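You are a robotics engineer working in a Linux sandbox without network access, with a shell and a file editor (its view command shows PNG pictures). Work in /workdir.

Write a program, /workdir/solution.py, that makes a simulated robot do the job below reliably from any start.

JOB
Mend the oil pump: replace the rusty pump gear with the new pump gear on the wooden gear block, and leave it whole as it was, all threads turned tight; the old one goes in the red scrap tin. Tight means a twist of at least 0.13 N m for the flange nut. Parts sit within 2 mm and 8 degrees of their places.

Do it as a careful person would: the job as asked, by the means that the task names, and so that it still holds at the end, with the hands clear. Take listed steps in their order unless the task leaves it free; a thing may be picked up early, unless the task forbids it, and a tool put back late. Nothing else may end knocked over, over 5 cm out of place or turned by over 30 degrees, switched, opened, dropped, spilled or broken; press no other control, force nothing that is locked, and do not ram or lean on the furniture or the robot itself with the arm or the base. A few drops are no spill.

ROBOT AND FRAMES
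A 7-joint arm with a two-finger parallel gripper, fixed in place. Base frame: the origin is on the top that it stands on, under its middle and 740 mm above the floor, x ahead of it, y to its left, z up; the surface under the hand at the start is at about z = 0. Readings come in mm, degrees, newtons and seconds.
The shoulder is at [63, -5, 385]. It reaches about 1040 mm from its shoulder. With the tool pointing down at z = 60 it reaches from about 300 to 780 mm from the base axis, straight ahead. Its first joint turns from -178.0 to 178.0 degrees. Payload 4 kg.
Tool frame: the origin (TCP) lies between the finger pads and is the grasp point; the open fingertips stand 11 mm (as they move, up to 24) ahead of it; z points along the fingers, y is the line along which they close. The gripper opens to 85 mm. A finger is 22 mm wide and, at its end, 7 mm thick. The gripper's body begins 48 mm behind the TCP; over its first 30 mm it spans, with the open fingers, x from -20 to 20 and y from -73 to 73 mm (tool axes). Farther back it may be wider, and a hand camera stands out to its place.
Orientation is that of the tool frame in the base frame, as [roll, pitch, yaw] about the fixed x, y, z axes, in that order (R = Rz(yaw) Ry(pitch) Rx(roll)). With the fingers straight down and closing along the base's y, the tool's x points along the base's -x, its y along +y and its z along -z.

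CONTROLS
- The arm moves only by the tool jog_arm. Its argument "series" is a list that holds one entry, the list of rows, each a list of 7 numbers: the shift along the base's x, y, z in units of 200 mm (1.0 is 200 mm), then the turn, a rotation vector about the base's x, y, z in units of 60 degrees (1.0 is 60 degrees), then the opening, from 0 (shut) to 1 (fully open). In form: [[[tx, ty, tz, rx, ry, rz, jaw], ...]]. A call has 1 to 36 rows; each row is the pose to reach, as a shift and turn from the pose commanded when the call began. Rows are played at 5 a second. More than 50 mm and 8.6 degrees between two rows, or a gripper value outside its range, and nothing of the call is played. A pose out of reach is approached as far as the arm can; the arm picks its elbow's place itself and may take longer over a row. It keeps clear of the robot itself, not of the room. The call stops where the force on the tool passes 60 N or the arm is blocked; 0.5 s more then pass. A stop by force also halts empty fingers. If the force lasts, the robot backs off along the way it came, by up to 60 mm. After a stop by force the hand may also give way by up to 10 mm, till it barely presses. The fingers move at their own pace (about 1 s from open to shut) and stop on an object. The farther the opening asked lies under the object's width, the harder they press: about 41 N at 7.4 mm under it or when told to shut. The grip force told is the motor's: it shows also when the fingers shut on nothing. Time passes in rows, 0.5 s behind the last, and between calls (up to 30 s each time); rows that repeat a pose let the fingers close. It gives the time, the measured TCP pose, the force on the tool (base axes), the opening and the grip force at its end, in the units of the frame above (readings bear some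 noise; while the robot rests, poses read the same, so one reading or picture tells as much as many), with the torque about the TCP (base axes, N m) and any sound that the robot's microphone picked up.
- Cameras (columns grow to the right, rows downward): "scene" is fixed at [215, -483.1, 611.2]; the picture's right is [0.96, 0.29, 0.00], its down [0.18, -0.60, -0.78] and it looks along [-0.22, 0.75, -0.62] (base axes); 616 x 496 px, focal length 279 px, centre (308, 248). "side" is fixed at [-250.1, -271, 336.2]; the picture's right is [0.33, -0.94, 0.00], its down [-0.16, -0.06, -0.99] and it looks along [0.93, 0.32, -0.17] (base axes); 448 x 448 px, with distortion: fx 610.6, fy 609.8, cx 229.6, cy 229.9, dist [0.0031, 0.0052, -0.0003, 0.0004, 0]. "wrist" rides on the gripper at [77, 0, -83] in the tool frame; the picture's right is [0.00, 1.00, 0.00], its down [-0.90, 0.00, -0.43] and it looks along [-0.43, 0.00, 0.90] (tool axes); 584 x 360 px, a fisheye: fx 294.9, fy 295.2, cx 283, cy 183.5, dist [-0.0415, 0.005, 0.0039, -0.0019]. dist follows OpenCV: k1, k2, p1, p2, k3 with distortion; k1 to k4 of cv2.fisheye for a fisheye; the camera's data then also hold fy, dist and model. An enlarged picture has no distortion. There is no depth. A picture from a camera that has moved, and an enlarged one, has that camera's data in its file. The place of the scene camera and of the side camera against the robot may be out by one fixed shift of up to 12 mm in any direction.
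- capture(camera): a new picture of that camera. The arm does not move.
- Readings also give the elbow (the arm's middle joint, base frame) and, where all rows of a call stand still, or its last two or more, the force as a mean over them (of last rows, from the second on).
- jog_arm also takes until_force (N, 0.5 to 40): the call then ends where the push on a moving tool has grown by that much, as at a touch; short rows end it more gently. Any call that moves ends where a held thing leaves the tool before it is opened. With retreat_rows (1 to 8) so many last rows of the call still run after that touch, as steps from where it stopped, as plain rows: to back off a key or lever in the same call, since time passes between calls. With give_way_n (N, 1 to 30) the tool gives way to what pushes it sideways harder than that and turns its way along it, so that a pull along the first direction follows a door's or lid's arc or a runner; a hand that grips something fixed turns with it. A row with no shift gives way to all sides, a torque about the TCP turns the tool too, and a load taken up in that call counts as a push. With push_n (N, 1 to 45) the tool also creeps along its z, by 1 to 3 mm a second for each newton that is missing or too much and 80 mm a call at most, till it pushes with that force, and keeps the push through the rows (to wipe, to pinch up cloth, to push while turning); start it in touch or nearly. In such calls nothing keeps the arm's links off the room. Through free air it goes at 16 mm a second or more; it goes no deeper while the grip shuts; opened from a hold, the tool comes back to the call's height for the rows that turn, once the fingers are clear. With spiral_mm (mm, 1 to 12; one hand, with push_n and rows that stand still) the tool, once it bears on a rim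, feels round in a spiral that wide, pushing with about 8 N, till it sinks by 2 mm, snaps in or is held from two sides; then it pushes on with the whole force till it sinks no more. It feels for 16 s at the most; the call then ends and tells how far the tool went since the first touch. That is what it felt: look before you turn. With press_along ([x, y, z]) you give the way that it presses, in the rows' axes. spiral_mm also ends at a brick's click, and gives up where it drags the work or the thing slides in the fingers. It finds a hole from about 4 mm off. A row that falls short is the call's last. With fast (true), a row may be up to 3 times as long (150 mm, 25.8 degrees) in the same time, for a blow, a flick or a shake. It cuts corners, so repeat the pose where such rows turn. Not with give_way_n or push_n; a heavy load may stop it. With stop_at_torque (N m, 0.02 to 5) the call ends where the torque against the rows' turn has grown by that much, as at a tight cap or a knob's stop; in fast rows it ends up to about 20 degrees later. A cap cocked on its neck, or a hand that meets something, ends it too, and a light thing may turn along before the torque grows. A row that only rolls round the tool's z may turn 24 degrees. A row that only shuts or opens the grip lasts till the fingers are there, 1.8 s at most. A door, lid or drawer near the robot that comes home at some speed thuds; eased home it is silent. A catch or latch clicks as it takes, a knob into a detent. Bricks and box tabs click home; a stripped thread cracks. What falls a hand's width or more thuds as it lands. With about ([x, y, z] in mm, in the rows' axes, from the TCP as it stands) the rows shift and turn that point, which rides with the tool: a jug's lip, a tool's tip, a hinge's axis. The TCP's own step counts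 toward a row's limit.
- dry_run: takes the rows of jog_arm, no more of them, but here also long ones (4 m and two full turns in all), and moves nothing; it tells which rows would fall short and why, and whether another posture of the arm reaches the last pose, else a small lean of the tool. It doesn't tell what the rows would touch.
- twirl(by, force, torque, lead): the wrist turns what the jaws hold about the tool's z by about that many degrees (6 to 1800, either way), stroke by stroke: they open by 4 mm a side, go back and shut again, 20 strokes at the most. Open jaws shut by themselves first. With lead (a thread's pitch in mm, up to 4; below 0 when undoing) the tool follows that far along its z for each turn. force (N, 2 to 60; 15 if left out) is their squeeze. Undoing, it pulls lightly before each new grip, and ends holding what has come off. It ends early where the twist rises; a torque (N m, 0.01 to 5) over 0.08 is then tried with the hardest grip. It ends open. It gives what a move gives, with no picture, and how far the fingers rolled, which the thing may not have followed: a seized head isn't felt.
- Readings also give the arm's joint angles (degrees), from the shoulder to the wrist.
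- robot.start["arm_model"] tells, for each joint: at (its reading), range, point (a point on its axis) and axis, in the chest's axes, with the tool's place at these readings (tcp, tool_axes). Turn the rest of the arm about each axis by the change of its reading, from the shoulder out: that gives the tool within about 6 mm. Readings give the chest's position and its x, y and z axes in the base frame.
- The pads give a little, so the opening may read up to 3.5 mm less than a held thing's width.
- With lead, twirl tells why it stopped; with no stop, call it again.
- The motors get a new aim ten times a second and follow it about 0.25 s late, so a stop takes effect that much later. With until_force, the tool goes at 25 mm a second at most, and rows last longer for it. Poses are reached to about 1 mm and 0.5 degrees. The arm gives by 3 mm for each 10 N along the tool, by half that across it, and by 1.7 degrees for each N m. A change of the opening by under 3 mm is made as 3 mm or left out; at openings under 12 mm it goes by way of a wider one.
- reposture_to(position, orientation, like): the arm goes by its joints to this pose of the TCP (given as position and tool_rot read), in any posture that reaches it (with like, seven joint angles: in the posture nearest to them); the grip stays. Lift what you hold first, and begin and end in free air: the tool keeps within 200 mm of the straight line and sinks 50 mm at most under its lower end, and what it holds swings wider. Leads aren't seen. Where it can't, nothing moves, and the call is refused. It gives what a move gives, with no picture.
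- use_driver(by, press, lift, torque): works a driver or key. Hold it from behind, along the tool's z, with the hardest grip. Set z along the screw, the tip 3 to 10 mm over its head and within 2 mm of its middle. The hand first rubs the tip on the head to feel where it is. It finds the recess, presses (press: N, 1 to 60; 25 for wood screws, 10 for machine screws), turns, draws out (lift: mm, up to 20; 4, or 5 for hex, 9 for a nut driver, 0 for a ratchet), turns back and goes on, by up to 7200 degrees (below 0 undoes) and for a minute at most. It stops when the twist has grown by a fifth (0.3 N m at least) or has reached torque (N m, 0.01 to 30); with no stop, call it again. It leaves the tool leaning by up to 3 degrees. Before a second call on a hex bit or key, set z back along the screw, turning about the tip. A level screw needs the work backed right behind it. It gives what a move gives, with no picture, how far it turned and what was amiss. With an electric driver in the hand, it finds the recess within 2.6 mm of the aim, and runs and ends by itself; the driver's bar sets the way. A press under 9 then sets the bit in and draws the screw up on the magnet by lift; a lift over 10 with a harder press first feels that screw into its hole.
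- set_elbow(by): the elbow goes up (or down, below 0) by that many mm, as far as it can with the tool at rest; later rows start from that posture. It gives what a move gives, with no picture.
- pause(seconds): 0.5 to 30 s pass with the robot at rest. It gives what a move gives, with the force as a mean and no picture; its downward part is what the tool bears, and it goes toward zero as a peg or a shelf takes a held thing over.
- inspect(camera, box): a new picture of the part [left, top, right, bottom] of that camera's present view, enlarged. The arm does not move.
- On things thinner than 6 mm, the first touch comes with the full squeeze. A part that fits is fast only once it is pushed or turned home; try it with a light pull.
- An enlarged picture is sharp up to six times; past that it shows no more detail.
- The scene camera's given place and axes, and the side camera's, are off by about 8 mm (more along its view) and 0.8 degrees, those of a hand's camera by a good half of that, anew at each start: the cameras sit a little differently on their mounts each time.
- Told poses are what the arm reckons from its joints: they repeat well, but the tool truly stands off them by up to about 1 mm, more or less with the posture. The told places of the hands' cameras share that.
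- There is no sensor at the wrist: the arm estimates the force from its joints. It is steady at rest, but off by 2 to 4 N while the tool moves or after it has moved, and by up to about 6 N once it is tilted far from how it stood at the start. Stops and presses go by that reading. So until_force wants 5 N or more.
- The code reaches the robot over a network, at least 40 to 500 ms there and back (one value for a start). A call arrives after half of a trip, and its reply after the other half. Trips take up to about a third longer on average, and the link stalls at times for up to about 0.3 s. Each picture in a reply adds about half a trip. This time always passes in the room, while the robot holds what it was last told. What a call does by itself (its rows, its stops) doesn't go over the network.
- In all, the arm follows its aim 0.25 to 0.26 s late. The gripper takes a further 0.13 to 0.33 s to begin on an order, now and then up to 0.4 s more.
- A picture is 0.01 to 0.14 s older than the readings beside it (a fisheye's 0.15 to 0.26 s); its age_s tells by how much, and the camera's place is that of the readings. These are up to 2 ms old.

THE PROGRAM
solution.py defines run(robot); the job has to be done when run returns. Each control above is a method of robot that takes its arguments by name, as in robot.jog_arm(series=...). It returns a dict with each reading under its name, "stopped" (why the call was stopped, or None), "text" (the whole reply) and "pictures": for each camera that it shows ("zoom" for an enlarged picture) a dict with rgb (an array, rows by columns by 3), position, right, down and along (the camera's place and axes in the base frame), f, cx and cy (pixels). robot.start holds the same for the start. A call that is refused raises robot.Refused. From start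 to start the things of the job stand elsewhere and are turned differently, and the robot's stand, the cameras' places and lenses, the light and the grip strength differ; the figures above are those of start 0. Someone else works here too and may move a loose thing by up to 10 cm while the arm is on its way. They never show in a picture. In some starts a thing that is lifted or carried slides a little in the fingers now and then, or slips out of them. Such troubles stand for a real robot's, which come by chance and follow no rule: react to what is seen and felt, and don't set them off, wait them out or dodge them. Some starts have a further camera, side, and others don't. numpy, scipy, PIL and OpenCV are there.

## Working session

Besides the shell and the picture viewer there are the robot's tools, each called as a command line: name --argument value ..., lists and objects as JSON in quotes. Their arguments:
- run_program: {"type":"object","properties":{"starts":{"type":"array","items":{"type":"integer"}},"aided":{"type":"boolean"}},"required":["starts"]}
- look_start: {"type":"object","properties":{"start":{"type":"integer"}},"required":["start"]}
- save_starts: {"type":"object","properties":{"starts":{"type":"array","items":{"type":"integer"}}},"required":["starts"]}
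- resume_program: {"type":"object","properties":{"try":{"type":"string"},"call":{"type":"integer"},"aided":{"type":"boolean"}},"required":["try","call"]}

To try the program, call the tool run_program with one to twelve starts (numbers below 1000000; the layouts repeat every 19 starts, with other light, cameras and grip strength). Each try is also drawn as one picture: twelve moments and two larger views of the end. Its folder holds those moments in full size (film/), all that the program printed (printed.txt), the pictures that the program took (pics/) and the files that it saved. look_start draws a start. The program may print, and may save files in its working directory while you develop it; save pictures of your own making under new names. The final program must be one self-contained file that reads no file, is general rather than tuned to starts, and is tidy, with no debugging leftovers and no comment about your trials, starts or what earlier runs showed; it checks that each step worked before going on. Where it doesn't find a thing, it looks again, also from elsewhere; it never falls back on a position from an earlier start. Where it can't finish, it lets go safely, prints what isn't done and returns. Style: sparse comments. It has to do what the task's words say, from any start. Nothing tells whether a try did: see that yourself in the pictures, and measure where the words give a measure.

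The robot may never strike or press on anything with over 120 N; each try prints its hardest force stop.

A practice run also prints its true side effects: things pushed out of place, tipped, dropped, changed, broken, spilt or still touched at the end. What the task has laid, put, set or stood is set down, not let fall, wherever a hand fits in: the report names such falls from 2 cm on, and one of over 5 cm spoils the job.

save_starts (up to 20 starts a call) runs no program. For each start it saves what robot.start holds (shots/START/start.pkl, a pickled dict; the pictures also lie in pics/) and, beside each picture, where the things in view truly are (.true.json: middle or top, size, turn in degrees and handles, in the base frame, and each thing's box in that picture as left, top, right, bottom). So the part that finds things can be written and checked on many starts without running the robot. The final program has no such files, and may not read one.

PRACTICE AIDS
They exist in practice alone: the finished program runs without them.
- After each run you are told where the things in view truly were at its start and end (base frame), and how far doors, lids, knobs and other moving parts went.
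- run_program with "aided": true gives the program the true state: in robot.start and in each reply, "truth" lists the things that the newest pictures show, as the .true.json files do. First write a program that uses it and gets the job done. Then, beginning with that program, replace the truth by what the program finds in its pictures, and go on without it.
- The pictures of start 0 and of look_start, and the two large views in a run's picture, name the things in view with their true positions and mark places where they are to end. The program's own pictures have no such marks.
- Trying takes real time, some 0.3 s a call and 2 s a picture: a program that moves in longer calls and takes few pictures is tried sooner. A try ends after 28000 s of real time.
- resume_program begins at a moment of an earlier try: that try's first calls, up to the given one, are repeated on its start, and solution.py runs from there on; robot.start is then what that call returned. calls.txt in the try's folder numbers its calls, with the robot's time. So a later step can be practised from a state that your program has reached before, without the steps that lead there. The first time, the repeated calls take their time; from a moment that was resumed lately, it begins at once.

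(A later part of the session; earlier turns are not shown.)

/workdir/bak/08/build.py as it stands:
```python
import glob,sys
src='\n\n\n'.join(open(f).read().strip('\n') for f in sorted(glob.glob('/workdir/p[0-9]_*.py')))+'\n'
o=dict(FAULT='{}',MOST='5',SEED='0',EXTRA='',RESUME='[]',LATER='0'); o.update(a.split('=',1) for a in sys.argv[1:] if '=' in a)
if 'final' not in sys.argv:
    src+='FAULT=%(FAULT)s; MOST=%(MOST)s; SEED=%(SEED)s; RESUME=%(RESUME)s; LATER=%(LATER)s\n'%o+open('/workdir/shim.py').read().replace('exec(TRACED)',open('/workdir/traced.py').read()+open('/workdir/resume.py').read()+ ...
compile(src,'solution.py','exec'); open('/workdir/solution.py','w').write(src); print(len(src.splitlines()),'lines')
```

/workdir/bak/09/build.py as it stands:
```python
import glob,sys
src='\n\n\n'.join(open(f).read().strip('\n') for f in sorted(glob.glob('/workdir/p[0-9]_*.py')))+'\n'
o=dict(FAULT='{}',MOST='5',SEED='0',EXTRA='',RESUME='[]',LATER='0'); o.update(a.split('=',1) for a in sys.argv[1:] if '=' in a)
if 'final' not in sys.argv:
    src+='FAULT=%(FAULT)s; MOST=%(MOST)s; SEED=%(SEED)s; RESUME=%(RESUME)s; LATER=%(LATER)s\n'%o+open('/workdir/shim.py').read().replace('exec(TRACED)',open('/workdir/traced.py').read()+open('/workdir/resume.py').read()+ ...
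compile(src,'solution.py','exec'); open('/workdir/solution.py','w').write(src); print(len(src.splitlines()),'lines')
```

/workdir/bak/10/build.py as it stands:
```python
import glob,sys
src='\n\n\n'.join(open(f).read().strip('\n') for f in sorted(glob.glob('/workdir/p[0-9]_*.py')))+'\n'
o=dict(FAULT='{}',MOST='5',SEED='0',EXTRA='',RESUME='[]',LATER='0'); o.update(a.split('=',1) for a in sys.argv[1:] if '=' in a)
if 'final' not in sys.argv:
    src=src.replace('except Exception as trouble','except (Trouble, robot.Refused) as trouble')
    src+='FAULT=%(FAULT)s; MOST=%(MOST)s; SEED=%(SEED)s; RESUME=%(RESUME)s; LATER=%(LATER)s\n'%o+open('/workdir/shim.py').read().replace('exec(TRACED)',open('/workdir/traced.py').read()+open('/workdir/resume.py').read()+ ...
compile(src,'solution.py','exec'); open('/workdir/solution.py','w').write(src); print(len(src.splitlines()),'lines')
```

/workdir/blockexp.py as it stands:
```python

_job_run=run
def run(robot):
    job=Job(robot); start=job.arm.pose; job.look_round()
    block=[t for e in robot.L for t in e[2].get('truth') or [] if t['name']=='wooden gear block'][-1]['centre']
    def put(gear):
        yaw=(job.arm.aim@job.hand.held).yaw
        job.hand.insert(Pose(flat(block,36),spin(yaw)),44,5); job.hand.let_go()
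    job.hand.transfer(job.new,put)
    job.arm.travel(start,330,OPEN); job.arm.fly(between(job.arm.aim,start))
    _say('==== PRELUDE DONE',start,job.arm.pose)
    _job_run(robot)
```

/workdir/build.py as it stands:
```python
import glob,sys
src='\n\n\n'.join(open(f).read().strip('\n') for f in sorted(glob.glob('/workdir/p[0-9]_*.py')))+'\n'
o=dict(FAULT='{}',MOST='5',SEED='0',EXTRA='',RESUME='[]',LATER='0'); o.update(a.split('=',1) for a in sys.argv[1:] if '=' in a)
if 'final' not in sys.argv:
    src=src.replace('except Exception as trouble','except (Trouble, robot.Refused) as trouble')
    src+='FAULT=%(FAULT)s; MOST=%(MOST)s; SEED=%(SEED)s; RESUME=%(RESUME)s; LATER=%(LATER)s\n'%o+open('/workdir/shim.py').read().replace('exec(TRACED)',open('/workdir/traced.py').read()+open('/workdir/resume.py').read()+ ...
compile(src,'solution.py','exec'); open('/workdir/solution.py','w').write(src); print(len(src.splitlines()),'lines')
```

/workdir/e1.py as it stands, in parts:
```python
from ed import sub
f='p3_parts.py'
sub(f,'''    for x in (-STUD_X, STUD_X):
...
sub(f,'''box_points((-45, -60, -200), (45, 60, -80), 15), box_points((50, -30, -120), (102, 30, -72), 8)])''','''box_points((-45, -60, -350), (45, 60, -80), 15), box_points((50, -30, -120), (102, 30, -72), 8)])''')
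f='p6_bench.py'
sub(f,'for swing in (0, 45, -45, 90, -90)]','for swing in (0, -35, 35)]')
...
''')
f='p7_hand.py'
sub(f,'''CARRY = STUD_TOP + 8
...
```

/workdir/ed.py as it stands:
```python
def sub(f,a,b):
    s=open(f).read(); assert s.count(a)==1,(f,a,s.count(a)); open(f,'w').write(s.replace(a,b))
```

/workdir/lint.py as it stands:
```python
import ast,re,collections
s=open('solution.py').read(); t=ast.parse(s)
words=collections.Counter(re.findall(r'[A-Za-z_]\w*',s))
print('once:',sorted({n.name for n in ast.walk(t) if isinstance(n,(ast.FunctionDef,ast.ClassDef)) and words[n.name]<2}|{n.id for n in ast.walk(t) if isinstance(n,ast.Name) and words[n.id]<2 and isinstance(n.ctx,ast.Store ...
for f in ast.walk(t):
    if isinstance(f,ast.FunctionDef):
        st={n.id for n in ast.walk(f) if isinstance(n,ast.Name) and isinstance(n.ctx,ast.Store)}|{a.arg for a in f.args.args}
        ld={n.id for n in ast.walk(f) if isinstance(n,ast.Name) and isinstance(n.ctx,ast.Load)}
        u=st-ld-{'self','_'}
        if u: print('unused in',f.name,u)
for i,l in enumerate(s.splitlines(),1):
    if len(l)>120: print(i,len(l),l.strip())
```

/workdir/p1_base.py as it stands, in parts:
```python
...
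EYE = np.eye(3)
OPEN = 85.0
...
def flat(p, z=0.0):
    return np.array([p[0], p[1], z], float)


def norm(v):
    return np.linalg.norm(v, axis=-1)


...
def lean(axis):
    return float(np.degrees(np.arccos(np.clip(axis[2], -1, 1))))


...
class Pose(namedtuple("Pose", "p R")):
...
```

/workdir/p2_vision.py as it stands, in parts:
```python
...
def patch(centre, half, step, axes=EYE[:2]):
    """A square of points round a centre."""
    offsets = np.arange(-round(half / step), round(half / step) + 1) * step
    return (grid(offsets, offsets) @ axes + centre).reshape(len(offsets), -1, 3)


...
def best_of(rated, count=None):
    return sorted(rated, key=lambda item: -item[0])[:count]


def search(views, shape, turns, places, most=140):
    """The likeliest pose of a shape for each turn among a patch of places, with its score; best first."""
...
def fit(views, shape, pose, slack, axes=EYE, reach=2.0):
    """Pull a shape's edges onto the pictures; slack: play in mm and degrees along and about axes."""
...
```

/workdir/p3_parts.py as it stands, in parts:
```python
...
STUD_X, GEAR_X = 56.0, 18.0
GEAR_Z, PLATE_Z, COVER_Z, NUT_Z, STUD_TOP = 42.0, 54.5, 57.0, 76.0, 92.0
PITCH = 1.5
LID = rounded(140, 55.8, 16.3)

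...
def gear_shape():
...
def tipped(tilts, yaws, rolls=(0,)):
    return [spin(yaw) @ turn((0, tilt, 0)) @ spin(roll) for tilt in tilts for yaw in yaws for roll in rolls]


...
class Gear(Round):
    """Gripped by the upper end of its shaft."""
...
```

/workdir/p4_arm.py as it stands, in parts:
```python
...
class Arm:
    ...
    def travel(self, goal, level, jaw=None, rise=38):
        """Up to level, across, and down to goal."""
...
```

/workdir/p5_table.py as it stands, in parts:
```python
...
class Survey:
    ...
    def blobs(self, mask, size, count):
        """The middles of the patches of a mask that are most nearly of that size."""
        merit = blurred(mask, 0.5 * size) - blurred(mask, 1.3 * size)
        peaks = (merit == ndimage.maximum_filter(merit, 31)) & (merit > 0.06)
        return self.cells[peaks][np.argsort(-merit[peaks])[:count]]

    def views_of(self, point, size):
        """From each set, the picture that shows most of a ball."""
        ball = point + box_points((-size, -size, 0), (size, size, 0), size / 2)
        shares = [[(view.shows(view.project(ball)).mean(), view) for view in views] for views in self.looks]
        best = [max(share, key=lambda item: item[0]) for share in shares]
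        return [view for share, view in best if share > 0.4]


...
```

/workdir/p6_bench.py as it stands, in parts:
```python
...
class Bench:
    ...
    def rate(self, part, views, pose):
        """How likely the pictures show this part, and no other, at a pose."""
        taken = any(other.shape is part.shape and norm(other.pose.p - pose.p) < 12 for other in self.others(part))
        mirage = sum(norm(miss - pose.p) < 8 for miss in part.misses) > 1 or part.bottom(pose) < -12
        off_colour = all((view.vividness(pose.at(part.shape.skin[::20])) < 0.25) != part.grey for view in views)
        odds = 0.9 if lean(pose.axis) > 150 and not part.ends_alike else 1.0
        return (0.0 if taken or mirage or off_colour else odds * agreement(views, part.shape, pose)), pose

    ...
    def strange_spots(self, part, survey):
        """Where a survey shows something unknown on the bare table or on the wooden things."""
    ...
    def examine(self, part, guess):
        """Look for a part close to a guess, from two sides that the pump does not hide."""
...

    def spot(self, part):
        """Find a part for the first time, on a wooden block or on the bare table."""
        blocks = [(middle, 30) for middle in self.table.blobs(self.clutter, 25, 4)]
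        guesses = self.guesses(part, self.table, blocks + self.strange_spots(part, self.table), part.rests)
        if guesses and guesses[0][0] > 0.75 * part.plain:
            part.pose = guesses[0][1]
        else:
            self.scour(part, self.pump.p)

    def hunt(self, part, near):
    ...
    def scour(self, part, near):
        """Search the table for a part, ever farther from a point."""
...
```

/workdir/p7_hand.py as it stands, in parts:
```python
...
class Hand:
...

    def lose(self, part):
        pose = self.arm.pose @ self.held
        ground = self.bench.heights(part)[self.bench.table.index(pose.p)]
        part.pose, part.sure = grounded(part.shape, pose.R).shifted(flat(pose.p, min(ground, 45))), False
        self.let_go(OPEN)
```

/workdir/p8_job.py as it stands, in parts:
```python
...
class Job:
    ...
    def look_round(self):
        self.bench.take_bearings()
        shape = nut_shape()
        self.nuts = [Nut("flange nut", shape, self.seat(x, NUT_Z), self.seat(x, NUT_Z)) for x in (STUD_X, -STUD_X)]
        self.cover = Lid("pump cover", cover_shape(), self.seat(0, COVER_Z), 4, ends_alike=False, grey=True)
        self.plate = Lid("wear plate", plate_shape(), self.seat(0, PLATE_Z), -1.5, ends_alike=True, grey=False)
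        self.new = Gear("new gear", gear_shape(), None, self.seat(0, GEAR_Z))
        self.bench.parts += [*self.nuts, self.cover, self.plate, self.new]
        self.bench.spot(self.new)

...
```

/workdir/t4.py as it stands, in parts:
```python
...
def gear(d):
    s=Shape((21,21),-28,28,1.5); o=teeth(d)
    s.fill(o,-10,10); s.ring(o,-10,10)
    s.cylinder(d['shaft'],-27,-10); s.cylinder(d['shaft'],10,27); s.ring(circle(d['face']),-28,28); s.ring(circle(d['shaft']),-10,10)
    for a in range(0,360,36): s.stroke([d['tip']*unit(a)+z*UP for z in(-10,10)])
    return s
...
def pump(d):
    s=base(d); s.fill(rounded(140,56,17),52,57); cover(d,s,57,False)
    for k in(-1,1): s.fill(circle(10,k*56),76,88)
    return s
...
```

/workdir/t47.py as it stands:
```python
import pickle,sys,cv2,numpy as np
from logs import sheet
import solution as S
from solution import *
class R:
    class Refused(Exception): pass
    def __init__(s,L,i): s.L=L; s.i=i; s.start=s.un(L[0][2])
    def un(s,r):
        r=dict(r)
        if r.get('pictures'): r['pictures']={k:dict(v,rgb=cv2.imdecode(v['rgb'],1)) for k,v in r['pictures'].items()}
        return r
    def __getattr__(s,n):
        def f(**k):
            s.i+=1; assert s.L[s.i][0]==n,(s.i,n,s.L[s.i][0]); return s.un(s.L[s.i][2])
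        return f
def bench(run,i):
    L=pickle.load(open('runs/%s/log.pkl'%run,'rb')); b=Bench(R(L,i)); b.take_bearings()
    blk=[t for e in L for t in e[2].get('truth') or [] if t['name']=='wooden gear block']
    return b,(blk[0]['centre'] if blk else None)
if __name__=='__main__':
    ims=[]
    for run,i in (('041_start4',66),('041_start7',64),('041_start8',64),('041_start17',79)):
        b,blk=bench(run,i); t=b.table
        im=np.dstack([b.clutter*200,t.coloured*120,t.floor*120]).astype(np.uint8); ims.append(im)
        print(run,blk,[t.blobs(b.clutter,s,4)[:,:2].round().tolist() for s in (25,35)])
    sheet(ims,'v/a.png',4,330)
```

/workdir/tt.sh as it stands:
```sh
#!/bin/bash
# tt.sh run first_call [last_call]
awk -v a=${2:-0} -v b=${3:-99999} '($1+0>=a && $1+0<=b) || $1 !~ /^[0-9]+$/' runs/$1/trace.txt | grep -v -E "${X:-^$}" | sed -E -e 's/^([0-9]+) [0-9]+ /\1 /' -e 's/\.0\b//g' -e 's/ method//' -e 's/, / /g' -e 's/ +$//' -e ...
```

```bash
cd /workdir && python - <<'E'
from ed import sub
sub('p6_bench.py','''    def spot(self, part):
        """Find a part for the first time, on a wooden block or on the bare table."""
        blocks = [(middle, 30) for middle in self.table.blobs(self.clutter, 25, 4)]
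        guesses = self.guesses(part, self.table, blocks + self.strange_spots(part, self.table), part.rests)
        if guesses and guesses[0][0] > 0.75 * part.plain:
            part.pose = guesses[0][1]
        else:
            self.scour(part, self.pump.p)
''','''    def block_guesses(self, gear):
        """Where a gear may stand in the hole of a small wooden thing, with scores."""
        for middle in self.table.blobs(self.clutter, 25, 4):
            views = self.table.views_of(middle, 45)
            if views:
                pose = search(views, gear.shape, tipped([0], range(0, 36, 6)), patch(flat(middle, BLOCK_Z), 30, 2))[0][1]
                yield self.rate(gear, views, fit(views, gear.shape, pose, (3, 3, 2, 1, 1, 6)))

    def find_gear(self, gear):
        guesses = self.guesses(gear, self.table, self.strange_spots(gear, self.table), gear.rests)
        score, pose = max([*guesses, *self.block_guesses(gear)], key=lambda item: item[0], default=(0, None))
        if score > 0.75 * gear.plain:
            gear.pose = pose
        else:
            self.scour(gear, self.pump.p)
''')
sub('p8_job.py','self.bench.spot(self.new)','self.bench.find_gear(self.new)')
sub('p3_parts.py','''GEAR_Z, PLATE_Z, COVER_Z, NUT_Z, STUD_TOP = 42.0, 54.5, 57.0, 76.0, 92.0
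''','''GEAR_Z, PLATE_Z, COVER_Z, NUT_Z, STUD_TOP = 42.0, 54.5, 57.0, 76.0, 92.0
IN_BLOCK_Z = 36.0
''')
sub('p6_bench.py','''            views = self.table.views_of(middle, 45)
            if views:
                pose = search(views, gear.shape, tipped([0], range(0, 36, 6)), patch(flat(middle, BLOCK_Z), 30, 2))[0][1]
''','''            views, places = self.table.views_of(middle, 45), patch(flat(middle, IN_BLOCK_Z), 30, 2)
            if views:
                pose = search(views, gear.shape, tipped([0], range(0, 36, 6)), places)[0][1]
''')
E
python build.py final; python lint.py; cat > t48.py <<'E'
from t47 import *
import glob
jobs=[('041_start4',66),('041_start7',64),('041_start8',64),('041_start17',79)]+[(d[5:],0) for d in sorted(glob.glob('runs/038_*')+glob.glob('runs/029_*'))]
for run,i in jobs[int(sys.argv[1])::2]:
    try: b,blk=bench(run,i)
    except AssertionError as e: print(run,'replay differs',e); continue
    g=Gear('new gear',gear_shape(),None,b.pump); b.parts=[g]
    f=lambda G:[(round(float(s),2),p.p.round().tolist(),round(lean(p.axis))) for s,p in best_of(G)[:2]]
    a=f(b.guesses(g,b.table,b.strange_spots(g,b.table),g.rests))[:1]
    print(run,blk,'BLOCKS',f(b.block_guesses(g)),'TABLE',a,flush=True)
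E
(python t48.py 0 > v/g0.txt & python t48.py 1 > v/g1.txt; wait); cat v/g0.txt v/g1.txt | sort -r
```

```text
1809 lines
once: ['__matmul__', 'run']
041_start8 [490.0, 210.0, 13.0] BLOCKS [(0.37, [489.0, 210.0, 37.0], 1), (0.05, [168.0, 233.0, 38.0], 1)] TABLE [(0.14, [299.0, -143.0, 90.0], 61)]
041_start7 [210.0, 460.0, 13.0] BLOCKS [(0.34, [211.0, 460.0, 37.0], 0), (0.06, [347.0, 871.0, 36.0], 2)] TABLE [(0.12, [387.0, 497.0, 37.0], 81)]
041_start4 [210.0, 360.0, 13.0] BLOCKS [(0.41, [210.0, 360.0, 36.0], 1), (0.07, [311.0, 656.0, 36.0], 1)] TABLE [(0.18, [219.0, 320.0, 35.0], 51)]
041_start17 [440.0, 210.0, 13.0] BLOCKS [(0.38, [439.0, 212.0, 36.0], 1), (0.1, [-126.0, 155.0, 37.0], 3)] TABLE [(0.13, [-70.0, 204.0, 23.0], 91)]
038_start107 None BLOCKS [(0.07, [738.0, 406.0, 36.0], 1), (0.06, [606.0, 401.0, 37.0], 1)] TABLE [(0.35, [492.0, 116.0, 28.0], 0)]
038_start106 None BLOCKS [(0.05, [-184.0, 166.0, 38.0], 2), (0.05, [411.0, 186.0, 38.0], 0)] TABLE [(0.35, [407.0, 73.0, 29.0], 1)]
038_start105 None BLOCKS [(0.11, [457.0, 619.0, 36.0], 0), (0.06, [-234.0, -58.0, 36.0], 0)] TABLE [(0.41, [190.0, 318.0, 28.0], 0)]
038_start104 None BLOCKS [(0.07, [755.0, -310.0, 35.0], 1), (0.07, [872.0, -191.0, 36.0], 1)] TABLE [(0.41, [536.0, -95.0, 28.0], 0)]
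038_start103 None BLOCKS [(0.08, [462.0, 237.0, 35.0], 3), (0.06, [621.0, 362.0, 37.0], 0)] TABLE [(0.41, [333.0, 155.0, 28.0], 1)]
038_start102 None BLOCKS [(0.11, [358.0, 874.0, 33.0], 1), (0.07, [308.0, 754.0, 36.0], 2)] TABLE [(0.39, [148.0, 574.0, 28.0], 0)]
038_start101 None BLOCKS [(0.08, [189.0, -203.0, 37.0], 0), (0.08, [747.0, 235.0, 35.0], 2)] TABLE [(0.56, [442.0, 231.0, 29.0], 1)]
038_start100 None BLOCKS [(0.15, [95.0, -207.0, 34.0], 3), (0.08, [747.0, 235.0, 34.0], 3)] TABLE [(0.42, [508.0, 281.0, 27.0], 1)]
029_start79 replay differs (47, 'reposture_to', 'jog_arm')
029_start78 [474.0, 177.0, 13.0] BLOCKS [(0.12, [386.0, -109.0, 37.0], 0), (0.08, [303.0, -88.0, 37.0], 1)] TABLE [(0.43, [429.0, 301.0, 29.0], 1)]
029_start77 [210.0, 460.0, 13.0] BLOCKS [(0.07, [361.0, 872.0, 36.0], 2), (0.07, [207.0, 491.0, 34.0], 1)] TABLE [(0.44, [129.0, 494.0, 28.0], 0)]
029_start76 [332.0, 35.0, 13.0] BLOCKS [(0.17, [70.0, -225.0, 36.0], 2), (0.09, [362.0, 52.0, 32.0], 2)] TABLE [(0.43, [324.0, 103.0, 28.0], 2)]
029_start75 [440.0, 160.0, 13.0] BLOCKS [(0.08, [-130.0, 167.0, 35.0], 1), (0.05, [411.0, 182.0, 40.0], 4)] TABLE [(0.36, [297.0, 54.0, 28.0], 1)]
029_start74 [440.0, 210.0, 13.0] BLOCKS [(0.1, [-127.0, 156.0, 36.0], 2), (0.07, [112.0, 363.0, 34.0], 2)] TABLE [(0.35, [372.0, 85.0, 28.0], 1)]
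029_start73 [474.0, 177.0, 13.0] BLOCKS [(0.07, [817.0, 306.0, 33.0], 2), (0.07, [757.0, 478.0, 35.0], 1)] TABLE [(0.42, [512.0, 379.0, 27.0], 1)]
029_start67 [233.0, 460.0, 13.0] BLOCKS [(0.12, [-215.0, 56.0, 36.0], 0), (0.07, [-131.0, -39.0, 36.0], 0)] TABLE [(0.39, [189.0, 319.0, 29.0], 0)]
```

```bash
cd /workdir && mkdir -p bak/12 && cp p?_*.py bak/12/ && python - <<'E'
from ed import sub
sub('blockexp.py','''    job.arm.travel(start,330,OPEN)''','''    if norm(job.bench.pump.p-(270,240,0))<20: job.bench.examine(job.new,Pose(np.array([-70,204,23.]),EYE))
    job.arm.travel(start,330,OPEN)''')
E
python build.py EXTRA=blockexp.py
```

```text
1955 lines
```

run_program --starts '[17,3,9]' --aided true

```text
start 17: the program ran to its end; ended at 1103 s after 517 calls; force stops 0; side effects: none; picture: runs/042_start17/film.png
truly, at the start (base frame, mm): pump gear middle [372.0, 85.0, 28.0], turned 130.0 degrees; brass wear plate middle [270.0, 240.0, 55.0], turned 0.0 degrees; pump cover middle [270.0, 240.0, 69.0], turned 0.0 degrees; flange nut middle [214.0, 240.0, 82.0], turned 0.0 degrees; flange nut middle [326.0, 240.0, 82.0], turned 0.0 degrees; scrap top [414.0, 343.0, 4.0], turned -13.0 degrees; oil pump leaflet middle [280.0, 542.0, 133.0], turned -4.0 degrees; red scrap tin middle [414.0, 343.0, 18.0], turned -13.0 degrees; wooden gear block middle [440.0, 210.0, 13.0], turned 0.0 degrees; ribbed wooden rest middle [60.0, 275.0, 8.0], turned 0.0 degrees; black lock washer middle [560.0, 275.0, 19.0], turned 143.0 degrees
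truly, at the end (base frame, mm): pump gear middle [288.0, 240.0, 42.0], turned 89.0 degrees; brass wear plate middle [270.0, 240.0, 55.0], turned 0.0 degrees; pump cover middle [270.0, 239.0, 69.0], turned 0.0 degrees; flange nut middle [214.0, 240.0, 82.0], turned 151.0 degrees; flange nut middle [326.0, 240.0, 82.0], turned 44.0 degrees; rusty pump gear middle [414.0, 343.0, 32.0], turned 16.0 degrees; scrap top [414.0, 343.0, 4.0], turned -13.0 degrees; ribbed wooden rest middle [60.0, 275.0, 8.0], turned 0.0 degrees; red scrap tin middle [414.0, 343.0, 18.0], turned -13.0 degrees; wooden gear block middle [440.0, 210.0, 13.0], turned 0.0 degrees; oil pump leaflet middle [280.0, 542.0, 133.0], turned -4.0 degrees; black lock washer middle [560.0, 275.0, 19.0], turned 143.0 degrees; distance sleeve middle [560.0, 190.0, 15.0], turned 110.0 degrees
The pump is mended.

start 3: the program ran to its end; ended at 859 s after 434 calls; force stops 0; side effects: none; picture: runs/042_start3/film.png
truly, at the start (base frame, mm): pump gear middle [224.0, 397.0, 20.0], turned -38.0 degrees; brass wear plate middle [92.0, 361.0, 55.0], turned 45.0 degrees; pump cover middle [92.0, 361.0, 69.0], turned 45.0 degrees; flange nut middle [52.0, 321.0, 82.0], turned 45.0 degrees; flange nut middle [131.0, 400.0, 82.0], turned 45.0 degrees; scrap top [158.0, 538.0, 4.0], turned 46.0 degrees; wooden gear block middle [285.0, 449.0, 13.0], turned 39.0 degrees; distance sleeve middle [332.0, 530.0, 15.0], turned 155.0 degrees; yellow-ringed gear middle [392.0, 591.0, 18.0], turned 144.0 degrees
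truly, at the end (base frame, mm): pump gear middle [105.0, 373.0, 42.0], turned -44.0 degrees; brass wear plate middle [91.0, 360.0, 55.0], turned 45.0 degrees; pump cover middle [91.0, 360.0, 69.0], turned 45.0 degrees; flange nut middle [52.0, 321.0, 82.0], turned -161.0 degrees; flange nut middle [131.0, 400.0, 82.0], turned -167.0 degrees; rusty pump gear middle [159.0, 537.0, 32.0], turned 60.0 degrees; scrap top [158.0, 538.0, 4.0], turned 46.0 degrees; ribbed wooden rest middle [-81.0, 237.0, 8.0], turned 45.0 degrees; red scrap tin middle [158.0, 538.0, 18.0], turned 46.0 degrees; oil pump leaflet middle [-83.0, 598.0, 133.0], turned 49.0 degrees; wooden gear block middle [285.0, 449.0, 13.0], turned 39.0 degrees; black lock washer middle [272.0, 590.0, 19.0], turned -172.0 degrees; distance sleeve middle [332.0, 530.0, 15.0], turned 155.0 degrees
The pump is mended.

start 9: the program ran to its end; ended at 930 s after 440 calls; force stops 0; side effects: none; picture: runs/042_start9/film.png
truly, at the start (base frame, mm): pump gear middle [537.0, -96.0, 28.0], turned -92.0 degrees; brass wear plate middle [630.0, -240.0, 55.0], turned 180.0 degrees; pump cover middle [630.0, -240.0, 69.0], turned -180.0 degrees; flange nut middle [686.0, -240.0, 82.0], turned -180.0 degrees; flange nut middle [574.0, -240.0, 82.0], turned -180.0 degrees; scrap top [464.0, -340.0, 4.0], turned -178.0 degrees; wooden gear block middle [460.0, -210.0, 13.0], turned -180.0 degrees; distance sleeve middle [340.0, -190.0, 15.0], turned -70.0 degrees; yellow-ringed gear middle [255.0, -190.0, 18.0], turned -81.0 degrees; black lock washer middle [340.0, -275.0, 19.0], turned -37.0 degrees
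truly, at the end (base frame, mm): pump gear middle [612.0, -240.0, 42.0], turned -55.0 degrees; brass wear plate middle [630.0, -240.0, 55.0], turned 180.0 degrees; pump cover middle [630.0, -239.0, 69.0], turned 180.0 degrees; flange nut middle [686.0, -240.0, 82.0], turned -25.0 degrees; flange nut middle [574.0, -240.0, 82.0], turned -25.0 degrees; rusty pump gear middle [465.0, -341.0, 32.0], turned -179.0 degrees; scrap top [464.0, -340.0, 4.0], turned -178.0 degrees; wooden gear block middle [460.0, -210.0, 13.0], turned 180.0 degrees; red scrap tin middle [464.0, -340.0, 18.0], turned -178.0 degrees; black lock washer middle [340.0, -275.0, 19.0], turned -37.0 degrees; distance sleeve middle [340.0, -190.0, 15.0], turned -70.0 degrees; ribbed wooden rest middle [840.0, -275.0, 8.0], turned -180.0 degrees; oil pump leaflet middle [733.0, -524.0, 133.0], turned 179.0 degrees; needle bearing middle [255.0, -275.0, 22.0], turned -169.0 degrees; yellow-ringed gear middle [255.0, -190.0, 18.0], turned -81.0 degrees; left gear board middle [255.0, -275.0, 9.0], turned -180.0 degrees
The pump is mended.
```

```bash
cd /workdir && for s in 17 3 9; do echo == $s; ./tt.sh 042_start$s 0 | awk '/PRELUDE/{p=1} p' | grep -E "PRELUDE|hunt|examine|raised|twirl|left the" | cut -c1-170; done; ./tt.sh 042_start17 400 | cut -c1-190
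```

```text
== 17
99 ==== PRELUDE DONE T(279.3 359.8 356.2 y180 l0) T(279.5 360 356.1 y-180 l0)
282  hunt new gear [439.5 210.2 37.4]
288  examine P(439.5 210.2 37.4 y21.7 l1) True P(440.4 209.8 35.7 y22.5 l1) true(440 210 36 y130 l0) 0.48
318 examine P(270.3 239.4 54.5 y-0.1 l0) True P(270 239.1 54.7 y-0.3 l1) true(270 240 55 y0 l0) 0.77
334 examine P(270.3 239.4 57 y-0.1 l0) True P(269.9 239.2 57.2 y0 l1) true(270 239 69 y0 l0) 0.79
341  ! the held thing left the tool  [390.6 118.9 82.9] w0.0
341  insert raised Slipped()
343  hunt flange nut [390.6 118.9 0]
347  examine P(390.6 118.9 0 y-30.1 l0) False P(390.6 118.9 0 y-30.1 l0) true(391 158 6 y171 l180) true(180 330 6 y-179 l0) 0.13
366  examine T(391.4 157.3 12.5 y180 l5) True T(391.2 158.3 10.9 y169 l1) true(391 158 6 y171 l180) 0.51
380  hunt flange nut [470.3 99.4 14.2]
384  examine T(470.3 99.4 14.2 y116 l60) True P(476.8 97.7 9.6 y-8.3 l96) true(471 99 9 y87 l99) 0.53
396  hunt flange nut [560.3 69.4 11.7]
400  examine P(560.3 69.4 11.7 y13.1 l101) True P(566.6 67 9.9 y72.7 l97) true(562 69 9 y72 l94) 0.52
412  hunt flange nut [510.3 39.4 6.9]
416  examine P(510.3 39.4 6.9 y16.4 l30) True P(511.3 39.6 0 y23.6 l0) true(512 40 6 y24 l0) 0.64
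462  ! twirl the twist at the wrist rose to the torque asked for  [326 239.6 103.3] w27.0 [('fingers rolled' 425) ('strokes' 9)]
512  ! twirl the twist at the wrist rose to the torque asked for  [213.9 239.8 104.6] w26.2 [('fingers rolled' 375) ('strokes' 5)]
== 3
96 ==== PRELUDE DONE T(432.4 329.5 378.9 y-180 l0) T(432.8 329.5 378.9 y180 l0)
279  hunt new gear [284.9 449.1 36.5]
283  examine P(284.9 449.1 36.5 y7.8 l0) True P(284.7 449.7 35.7 y8.8 l1) true(285 449 36 y-27 l0) 0.47
317 examine P(91.6 360.9 54.5 y45 l0) True P(91.1 360.3 54.5 y44.6 l1) true(91 360 55 y45 l0) 0.77
333 examine P(91.6 360.9 57 y45 l0) True P(90.9 360.8 57 y44.9 l0) true(91 360 69 y45 l0) 0.79
379  ! twirl the twist at the wrist rose to the torque asked for  [130.9 400.6 104.2] w26.0 [('fingers rolled' 360) ('strokes' 5)]
429  ! twirl the twist at the wrist rose to the torque asked for  [52.2 321.6 104.2] w26.0 [('fingers rolled' 373) ('strokes' 4)]
== 9
64 ==== PRELUDE DONE T(515.4 19.5 299.3 y180 l0) T(515.9 19.9 299.1 y180 l0)
232  hunt new gear [459.2 -210.3 34.3]
238  examine P(459.2 -210.3 34.3 y15.6 l0) True P(460.1 -210.4 35.8 y16.2 l1) true(460 -210 36 y-92 l0) 0.51
268 examine P(630.3 -239.4 54.5 y-0 l0) True P(630.6 -239.6 54.5 y0 l1) true(630 -240 55 y-180 l0) 0.79
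284 examine P(630.3 -239.4 57 y-0 l0) True P(630.1 -239.4 57.1 y-0.1 l1) true(630 -239 69 y180 l0) 0.80
291  ! the held thing left the tool  [680.3 -119.5 76.4] w0.0
291  insert raised Slipped()
293  hunt flange nut [680.3 -119.5 0]
297  examine P(680.3 -119.5 0 y1.8 l0) True P(680.1 -119.9 0 y0.8 l0) true(680 -120 6 y2 l0) 0.65
349  ! twirl the twist at the wrist rose to the torque asked for  [686.1 -240.3 104.1] w26.4 [('fingers rolled' 370) ('strokes' 5)]
360  ! the held thing left the tool  [580.7 -178.4 126.9] w0.0
360  insert raised Slipped()
362  hunt flange nut [580.7 -178.4 0]
366  examine P(580.7 -178.4 0 y-3.8 l0) False P(580.7 -178.4 0 y-3.8 l0) true(580 -128 6 y1 l0) true(686 -240 82 y-25 l0) 0.20
370  examine P(574.3 -239.4 91 y-0 l0) False P(580.7 -178.4 0 y-3.8 l0) true(580 -128 6 y1 l0) true(686 -240 82 y-25 l0) 0.22
389  examine P(579.3 -126.5 -0.8 y1.2 l5) True P(579.8 -127.5 -0 y-0.1 l0) true(580 -128 6 y1 l0) 0.66
435  ! twirl the twist at the wrist rose to the torque asked for  [573.8 -239.2 104.1] w26.4 [('fingers rolled' 365) ('strokes' 5)]
400  examine P(560.3 69.4 11.7 y13.1 l101) True P(566.6 67 9.9 y72.7 l97) true(562 69 9 y72 l94) 0.52
401  choose_grip T(553.7 71.9 25.6 y-20 l45) False w19 o34
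403  confirm True P(567.9 66.8 9.9 y73.4 l97) true(562 69 9 y72 l94) 0.57
406  right flange nut
410  ! touch  [515.4 32.8 26.6] w19.4
412  set_down P(510.3 39.4 6.9 y16.4 l30) 60 -> True
412  hunt flange nut [510.3 39.4 6.9]
416  examine P(510.3 39.4 6.9 y16.4 l30) True P(511.3 39.6 0 y23.6 l0) true(512 40 6 y24 l0) 0.64
417  choose_grip T(511.3 39.6 28.2 y-6 l0) True w17 o32
419  confirm True P(511.5 40 -0 y25.1 l0) true(512 40 6 y24 l0) 0.55
422  straighten flange nut
422  insert P(326.3 239.3 85 y62 l0) 12 3
424  check_hold [-0.7 -0.2 28.5] lean 0.66 yaw -29.33 0.68 0.66 0.66
426  ! touch  [325.9 239.6 113.3] w16.7
430  read_nut True P(326.3 239.3 85.5 y0.1 l0) true(326 240 91 y63 l0) 0.58
462  ! twirl the twist at the wrist rose to the torque asked for  [326 239.6 103.3] w27.0 [('fingers rolled' 425) ('strokes' 9)]
466  read_nut True P(326.3 239.3 76.2 y43.5 l0) true(326 240 82 y44 l0) 0.65
466 do_up_nut flange nut
466  transfer flange nut
467  choose_grip T(180.3 329.4 28.2 y91 l0) True w17 o32
469  confirm True P(180.6 329.4 -0 y0.5 l0) true(180 330 6 y-179 l0) 0.67
472  straighten flange nut
472  insert P(214.3 239.5 85 y-12.2 l0) 12 3
474  check_hold [-0.2 -0.2 28.7] lean 0.10 yaw 89.85 0.67 0.66 0.66
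476  ! touch  [214 239.6 113.5] w16.7
480  read_nut True P(214.3 239.5 85.3 y47.1 l0) true(214 240 91 y168 l0) 0.72
512  ! twirl the twist at the wrist rose to the torque asked for  [213.9 239.8 104.6] w26.2 [('fingers rolled' 375) ('strokes' 5)]
516  read_nut True P(214.3 239.5 76.6 y31.8 l0) true(214 240 82 y151 l0) 0.56
```

```bash
cd /workdir && python - <<'E'
from ed import sub
sub('p7_hand.py','''    def lose(self, part):
''','''    def lose(self, part):
        print(f"The {part.name} slipped from the fingers.")
''')
E
cp p?_*.py bak/12/; python build.py
```

```text
1943 lines
```

run_program --starts '[121,124,125,126,127,128,129,130]' --aided false

```text
start 121: the program ran to its end; ended at 753 s after 328 calls; force stops 0; side effects: none; picture: runs/043_start121/film.png
truly, at the start (base frame, mm): pump gear middle [149.0, 574.0, 28.0], turned 116.0 degrees; brass wear plate middle [240.0, 630.0, 55.0], turned -90.0 degrees; pump cover middle [240.0, 630.0, 69.0], turned -90.0 degrees; flange nut middle [240.0, 686.0, 82.0], turned -90.0 degrees; flange nut middle [240.0, 574.0, 82.0], turned -90.0 degrees; scrap top [332.0, 469.0, 4.0], turned -78.0 degrees; red scrap tin middle [332.0, 469.0, 18.0], turned -78.0 degrees; black lock washer middle [275.0, 340.0, 19.0], turned 53.0 degrees; wooden gear block middle [210.0, 460.0, 13.0], turned -90.0 degrees; red-ringed gear middle [360.0, 255.0, 22.0], turned -68.0 degrees; needle bearing middle [275.0, 255.0, 22.0], turned -79.0 degrees; distance sleeve middle [190.0, 340.0, 15.0], turned 20.0 degrees; left gear board middle [275.0, 255.0, 9.0], turned -90.0 degrees; yellow-ringed gear middle [190.0, 255.0, 18.0], turned 9.0 degrees; mainshaft nut middle [360.0, 170.0, 16.0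], turned -90.0 degrees; grooved shift sleeve middle [275.0, 170.0, 21.0], turned -35.0 degrees
truly, at the end (base frame, mm): pump gear middle [239.0, 612.0, 42.0], turned 143.0 degrees; brass wear plate middle [239.0, 630.0, 55.0], turned -90.0 degrees; pump cover middle [240.0, 630.0, 69.0], turned -90.0 degrees; flange nut middle [240.0, 686.0, 82.0], turned 63.0 degrees; flange nut middle [240.0, 574.0, 82.0], turned 59.0 degrees; rusty pump gear middle [333.0, 468.0, 32.0], turned -86.0 degrees; scrap top [332.0, 469.0, 4.0], turned -78.0 degrees; wooden gear block middle [210.0, 460.0, 13.0], turned -90.0 degrees; red scrap tin middle [332.0, 469.0, 18.0], turned -78.0 degrees; black lock washer middle [275.0, 340.0, 19.0], turned 53.0 degrees; distance sleeve middle [190.0, 340.0, 15.0], turned 20.0 degrees; oil pump leaflet middle [526.0, 713.0, 133.0], turned -84.0 degrees; ribbed wooden rest middle [275.0, 840.0, 8.0], turned -90.0 degrees; needle bearing middle [275.0, 255.0, 22.0], turned -79.0 degrees; yellow-ringed gear middle [190.0, 255.0, 18.0], turned 9.0 degrees; left gear board middle [275.0, 255.0, 9.0], turned -90.0 degrees
The pump is mended.

start 124: the program ran to its end; ended at 735 s after 334 calls; force stops 0; side effects: none; picture: runs/043_start124/film.png
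truly, at the start (base frame, mm): pump gear middle [189.0, 318.0, 28.0], turned 25.0 degrees; brass wear plate middle [92.0, 361.0, 55.0], turned 45.0 degrees; pump cover middle [92.0, 361.0, 69.0], turned 45.0 degrees; flange nut middle [52.0, 321.0, 82.0], turned 45.0 degrees; flange nut middle [131.0, 400.0, 82.0], turned 45.0 degrees; scrap top [124.0, 549.0, 4.0], turned 36.0 degrees; oil pump leaflet middle [-74.0, 622.0, 133.0], turned 51.0 degrees; red scrap tin middle [124.0, 549.0, 18.0], turned 36.0 degrees; wooden gear block middle [233.0, 460.0, 13.0], turned 45.0 degrees; black lock washer middle [272.0, 590.0, 19.0], turned -172.0 degrees; ribbed wooden rest middle [-81.0, 237.0, 8.0], turned 45.0 degrees; distance sleeve middle [332.0, 530.0, 15.0], turned 155.0 degrees
truly, at the end (base frame, mm): pump gear middle [105.0, 373.0, 42.0], turned 28.0 degrees; brass wear plate middle [92.0, 361.0, 55.0], turned 45.0 degrees; pump cover middle [92.0, 361.0, 69.0], turned 45.0 degrees; flange nut middle [52.0, 321.0, 82.0], turned -168.0 degrees; flange nut middle [131.0, 400.0, 82.0], turned -166.0 degrees; rusty pump gear middle [123.0, 549.0, 32.0], turned 63.0 degrees; scrap top [124.0, 549.0, 4.0], turned 36.0 degrees; ribbed wooden rest middle [-81.0, 237.0, 8.0], turned 45.0 degrees; wooden gear block middle [233.0, 460.0, 13.0], turned 45.0 degrees; red scrap tin middle [124.0, 549.0, 18.0], turned 36.0 degrees; oil pump leaflet middle [-74.0, 622.0, 133.0], turned 51.0 degrees; black lock washer middle [272.0, 590.0, 19.0], turned -172.0 degrees; distance sleeve middle [332.0, 530.0, 15.0], turned 155.0 degrees
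The pump is mended.

start 125: the program ran to its end; ended at 726 s after 349 calls; force stops 0; side effects: none; picture: runs/043_start125/film.png
truly, at the start (base frame, mm): pump gear middle [407.0, 74.0, 28.0], turned -60.0 degrees; brass wear plate middle [270.0, 190.0, 55.0], turned 0.0 degrees; pump cover middle [270.0, 190.0, 69.0], turned 0.0 degrees; flange nut middle [214.0, 190.0, 82.0], turned 0.0 degrees; flange nut middle [326.0, 190.0, 82.0], turned 0.0 degrees; scrap top [435.0, 290.0, 4.0], turned 0.0 degrees; oil pump leaflet middle [371.0, 490.0, 133.0], turned -7.0 degrees; red scrap tin middle [435.0, 290.0, 18.0], turned 0.0 degrees; wooden gear block middle [440.0, 160.0, 13.0], turned 0.0 degrees; black lock washer middle [560.0, 225.0, 19.0], turned 143.0 degrees; ribbed wooden rest middle [60.0, 225.0, 8.0], turned 0.0 degrees
truly, at the end (base frame, mm): pump gear middle [288.0, 190.0, 42.0], turned -53.0 degrees; brass wear plate middle [270.0, 190.0, 55.0], turned 0.0 degrees; pump cover middle [271.0, 190.0, 69.0], turned 0.0 degrees; flange nut middle [214.0, 190.0, 82.0], turned 146.0 degrees; flange nut middle [326.0, 190.0, 82.0], turned 158.0 degrees; rusty pump gear middle [435.0, 290.0, 32.0], turned 16.0 degrees; scrap top [435.0, 290.0, 4.0], turned 0.0 degrees; ribbed wooden rest middle [60.0, 225.0, 8.0], turned 0.0 degrees; wooden gear block middle [440.0, 160.0, 13.0], turned 0.0 degrees; red scrap tin middle [435.0, 290.0, 18.0], turned 0.0 degrees; oil pump leaflet middle [371.0, 490.0, 133.0], turned -7.0 degrees; black lock washer middle [560.0, 225.0, 19.0], turned 143.0 degrees; distance sleeve middle [560.0, 140.0, 15.0], turned 110.0 degrees
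The pump is mended.

start 126: the program ran to its end; ended at 746 s after 349 calls; force stops 0; side effects: none; picture: runs/043_start126/film.png
truly, at the start (base frame, mm): pump gear middle [493.0, 116.0, 28.0], turned 111.0 degrees; brass wear plate middle [320.0, 240.0, 55.0], turned 0.0 degrees; pump cover middle [320.0, 240.0, 69.0], turned 0.0 degrees; flange nut middle [264.0, 240.0, 82.0], turned 0.0 degrees; flange nut middle [376.0, 240.0, 82.0], turned 0.0 degrees; scrap top [473.0, 371.0, 4.0], turned -2.0 degrees; oil pump leaflet middle [244.0, 552.0, 133.0], turned 0.0 degrees; red scrap tin middle [473.0, 371.0, 18.0], turned -2.0 degrees; ribbed wooden rest middle [110.0, 275.0, 8.0], turned 0.0 degrees; wooden gear block middle [490.0, 210.0, 13.0], turned 0.0 degrees
truly, at the end (base frame, mm): pump gear middle [338.0, 240.0, 42.0], turned 89.0 degrees; brass wear plate middle [319.0, 240.0, 55.0], turned 0.0 degrees; pump cover middle [320.0, 240.0, 69.0], turned 0.0 degrees; flange nut middle [264.0, 240.0, 82.0], turned 149.0 degrees; flange nut middle [376.0, 240.0, 82.0], turned 146.0 degrees; rusty pump gear middle [474.0, 372.0, 32.0], turned 19.0 degrees; scrap top [473.0, 371.0, 4.0], turned -2.0 degrees; ribbed wooden rest middle [110.0, 275.0, 8.0], turned 0.0 degrees; wooden gear block middle [490.0, 210.0, 13.0], turned 0.0 degrees; red scrap tin middle [473.0, 371.0, 18.0], turned -2.0 degrees; oil pump leaflet middle [244.0, 552.0, 133.0], turned 0.0 degrees; black lock washer middle [610.0, 275.0, 19.0], turned 143.0 degrees; distance sleeve middle [610.0, 190.0, 15.0], turned 110.0 degrees
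The pump is mended.

start 127: the program ran to its end; ended at 905 s after 381 calls; force stops 0; side effects: none; picture: runs/043_start127/film.png
truly, at the start (base frame, mm): pump gear middle [133.0, 506.0, 28.0], turned 117.0 degrees; brass wear plate middle [240.0, 630.0, 55.0], turned -90.0 degrees; pump cover middle [240.0, 630.0, 69.0], turned -90.0 degrees; flange nut middle [240.0, 686.0, 82.0], turned -90.0 degrees; flange nut middle [240.0, 574.0, 82.0], turned -90.0 degrees; scrap top [373.0, 466.0, 4.0], turned -97.0 degrees; mainshaft leaflet middle [539.0, 50.0, 133.0], turned -90.0 degrees; red-ringed gear middle [360.0, 255.0, 22.0], turned -68.0 degrees; mainshaft nut middle [360.0, 170.0, 16.0], turned -90.0 degrees; needle bearing middle [275.0, 255.0, 22.0], turned -79.0 degrees; grooved shift sleeve middle [275.0, 170.0, 21.0], turned -35.0 degrees; left gear board middle [275.0, 255.0, 9.0], turned -90.0 degrees; black lock washer middle [275.0, 340.0, 19.0], turned 53.0 degrees; red scrap tin middle [373.0, 466.0, 18.0], turned -97.0 degrees; oil pump leaflet middle [557.0, 554.0, 133.0], turned -91.0 degrees; yellow-ringed gear middle [190.0, 255.0, 18.0], turned 9.0 degrees
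truly, at the end (base frame, mm): pump gear middle [240.0, 612.0, 42.0], turned 143.0 degrees; brass wear plate middle [240.0, 630.0, 55.0], turned -90.0 degrees; pump cover middle [239.0, 630.0, 69.0], turned -90.0 degrees; flange nut middle [240.0, 686.0, 82.0], turned 57.0 degrees; flange nut middle [240.0, 574.0, 82.0], turned -94.0 degrees; rusty pump gear middle [374.0, 466.0, 32.0], turned -90.0 degrees; scrap top [373.0, 466.0, 4.0], turned -97.0 degrees; wooden gear block middle [210.0, 460.0, 13.0], turned -90.0 degrees; red scrap tin middle [373.0, 466.0, 18.0], turned -97.0 degrees; black lock washer middle [275.0, 340.0, 19.0], turned 53.0 degrees; distance sleeve middle [190.0, 340.0, 15.0], turned 20.0 degrees; oil pump leaflet middle [557.0, 554.0, 133.0], turned -91.0 degrees; ribbed wooden rest middle [275.0, 840.0, 8.0], turned -90.0 degrees; needle bearing middle [275.0, 255.0, 22.0], turned -79.0 degrees; yellow-ringed gear middle [190.0, 255.0, 18.0], turned 9.0 degrees; left gear board middle [275.0, 255.0, 9.0], turned -90.0 degrees
The flange nut slipped from the fingers.
The flange nut slipped from the fingers.
The pump is mended.

start 128: the program ran to its end; ended at 832 s after 326 calls; force stops 0; side effects: none; picture: runs/043_start128/film.png
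truly, at the start (base frame, mm): pump gear middle [635.0, -333.0, 28.0], turned 73.0 degrees; brass wear plate middle [630.0, -240.0, 55.0], turned 180.0 degrees; pump cover middle [630.0, -240.0, 69.0], turned -180.0 degrees; flange nut middle [686.0, -240.0, 82.0], turned -180.0 degrees; flange nut middle [574.0, -240.0, 82.0], turned -180.0 degrees; scrap top [480.0, -357.0, 4.0], turned -179.0 degrees; wooden gear block middle [460.0, -210.0, 13.0], turned 180.0 degrees; distance sleeve middle [340.0, -190.0, 15.0], turned -70.0 degrees; red scrap tin middle [480.0, -357.0, 18.0], turned -179.0 degrees; black lock washer middle [340.0, -275.0, 19.0], turned -37.0 degrees; needle bearing middle [255.0, -275.0, 22.0], turned -169.0 degrees; yellow-ringed gear middle [255.0, -190.0, 18.0], turned -81.0 degrees; left gear board middle [255.0, -275.0, 9.0], turned 180.0 degrees; oil pump leaflet middle [572.0, -544.0, 133.0], turned -178.0 degrees; red-ringed gear middle [255.0, -360.0, 22.0], turned -158.0 degrees; brass synchro ring middle [170.0, -190.0, 20.0], turned -147.0 degrees
truly, at the end (base frame, mm): pump gear middle [612.0, -240.0, 42.0], turned 125.0 degrees; brass wear plate middle [630.0, -240.0, 55.0], turned 180.0 degrees; pump cover middle [630.0, -240.0, 69.0], turned 180.0 degrees; flange nut middle [686.0, -240.0, 82.0], turned -28.0 degrees; flange nut middle [574.0, -240.0, 82.0], turned -29.0 degrees; rusty pump gear middle [478.0, -356.0, 32.0], turned -179.0 degrees; scrap top [480.0, -358.0, 4.0], turned -179.0 degrees; wooden gear block middle [460.0, -210.0, 13.0], turned 180.0 degrees; red scrap tin middle [480.0, -358.0, 18.0], turned -179.0 degrees; black lock washer middle [340.0, -275.0, 19.0], turned -37.0 degrees; distance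 sleeve middle [340.0, -190.0, 15.0], turned -70.0 degrees; oil pump leaflet middle [572.0, -544.0, 133.0], turned -178.0 degrees; ribbed wooden rest middle [840.0, -275.0, 8.0], turned 180.0 degrees; needle bearing middle [255.0, -275.0, 22.0], turned -169.0 degrees; yellow-ringed gear middle [255.0, -190.0, 18.0], turned -81.0 degrees; left gear board middle [255.0, -275.0, 9.0], turned 180.0 degrees
The pump is mended.

start 129: the program ran to its end; ended at 935 s after 399 calls; force stops 0; side effects: none; picture: runs/043_start129/film.png
truly, at the start (base frame, mm): pump gear middle [122.0, 363.0, 22.0], turned -128.0 degrees; brass wear plate middle [240.0, 530.0, 55.0], turned -90.0 degrees; pump cover middle [240.0, 530.0, 69.0], turned -90.0 degrees; flange nut middle [240.0, 586.0, 82.0], turned -90.0 degrees; flange nut middle [240.0, 474.0, 82.0], turned -90.0 degrees; scrap top [322.0, 364.0, 4.0], turned -84.0 degrees
truly, at the end (base frame, mm): pump gear middle [240.0, 512.0, 42.0], turned 36.0 degrees; brass wear plate middle [240.0, 530.0, 55.0], turned -90.0 degrees; pump cover middle [240.0, 530.0, 69.0], turned -90.0 degrees; flange nut middle [240.0, 586.0, 82.0], turned 60.0 degrees; flange nut middle [240.0, 474.0, 82.0], turned 59.0 degrees; rusty pump gear middle [321.0, 365.0, 32.0], turned -89.0 degrees; scrap top [322.0, 364.0, 4.0], turned -84.0 degrees; wooden gear block middle [216.0, 375.0, 13.0], turned -97.0 degrees; red scrap tin middle [322.0, 364.0, 18.0], turned -84.0 degrees; black lock washer middle [275.0, 240.0, 19.0], turned 53.0 degrees; distance sleeve middle [190.0, 240.0, 15.0], turned 20.0 degrees; ribbed wooden rest middle [275.0, 740.0, 8.0], turned -90.0 degrees; oil pump leaflet middle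 [549.0, 609.0, 133.0], turned -96.0 degrees; needle bearing middle [275.0, 155.0, 22.0], turned -79.0 degrees; yellow-ringed gear middle [190.0, 155.0, 18.0], turned 9.0 degrees; left gear board middle [275.0, 155.0, 9.0], turned -90.0 degrees
The wear plate slipped from the fingers.
The pump is mended.

start 130: the program ran to its end; ended at 743 s after 334 calls; force stops 0; side effects: none; picture: runs/043_start130/film.png
truly, at the start (base frame, mm): pump gear middle [513.0, 380.0, 28.0], turned -155.0 degrees; brass wear plate middle [615.0, 276.0, 55.0], turned -135.0 degrees; pump cover middle [615.0, 276.0, 69.0], turned -135.0 degrees; flange nut middle [655.0, 315.0, 82.0], turned -135.0 degrees; flange nut middle [576.0, 236.0, 82.0], turned -135.0 degrees; scrap top [596.0, 83.0, 4.0], turned -171.0 degrees; red-ringed gear middle [435.0, -74.0, 22.0], turned -113.0 degrees; mainshaft nut middle [375.0, -134.0, 16.0], turned -135.0 degrees; needle bearing middle [375.0, -14.0, 22.0], turned -124.0 degrees; mainshaft leaflet middle [416.0, -346.0, 133.0], turned -135.0 degrees; black lock washer middle [435.0, 46.0, 19.0], turned 8.0 degrees; left gear board middle [375.0, -14.0, 9.0], turned -135.0 degrees; grooved shift sleeve middle [315.0, -74.0, 21.0], turned -80.0 degrees; red scrap tin middle [596.0, 83.0, 18.0], turned -171.0 degrees; yellow-ringed gear middle [315.0, 46.0, 18.0], turned -36.0 degrees; distance sleeve middle [375.0, 106.0, 15.0], turned -25.0 degrees
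truly, at the end (base frame, mm): pump gear middle [602.0, 263.0, 42.0], turned -153.0 degrees; brass wear plate middle [615.0, 276.0, 55.0], turned -135.0 degrees; pump cover middle [615.0, 276.0, 69.0], turned -135.0 degrees; flange nut middle [655.0, 315.0, 82.0], turned 16.0 degrees; flange nut middle [576.0, 236.0, 82.0], turned 15.0 degrees; rusty pump gear middle [597.0, 83.0, 32.0], turned -134.0 degrees; scrap top [596.0, 83.0, 4.0], turned -171.0 degrees; wooden gear block middle [474.0, 177.0, 13.0], turned -135.0 degrees; red scrap tin middle [596.0, 83.0, 18.0], turned -171.0 degrees; black lock washer middle [435.0, 46.0, 19.0], turned 8.0 degrees; distance sleeve middle [375.0, 106.0, 15.0], turned -25.0 degrees; ribbed wooden rest middle [789.0, 399.0, 8.0], turned -135.0 degrees; oil pump leaflet middle [903.0, 100.0, 133.0], turned -134.0 degrees; needle bearing middle [375.0, -14.0, 22.0], turned -124.0 degrees; yellow-ringed gear middle [315.0, 46.0, 18.0], turned -36.0 degrees; left gear board middle [375.0, -14.0, 9.0], turned -135.0 degrees
The pump is mended.
```

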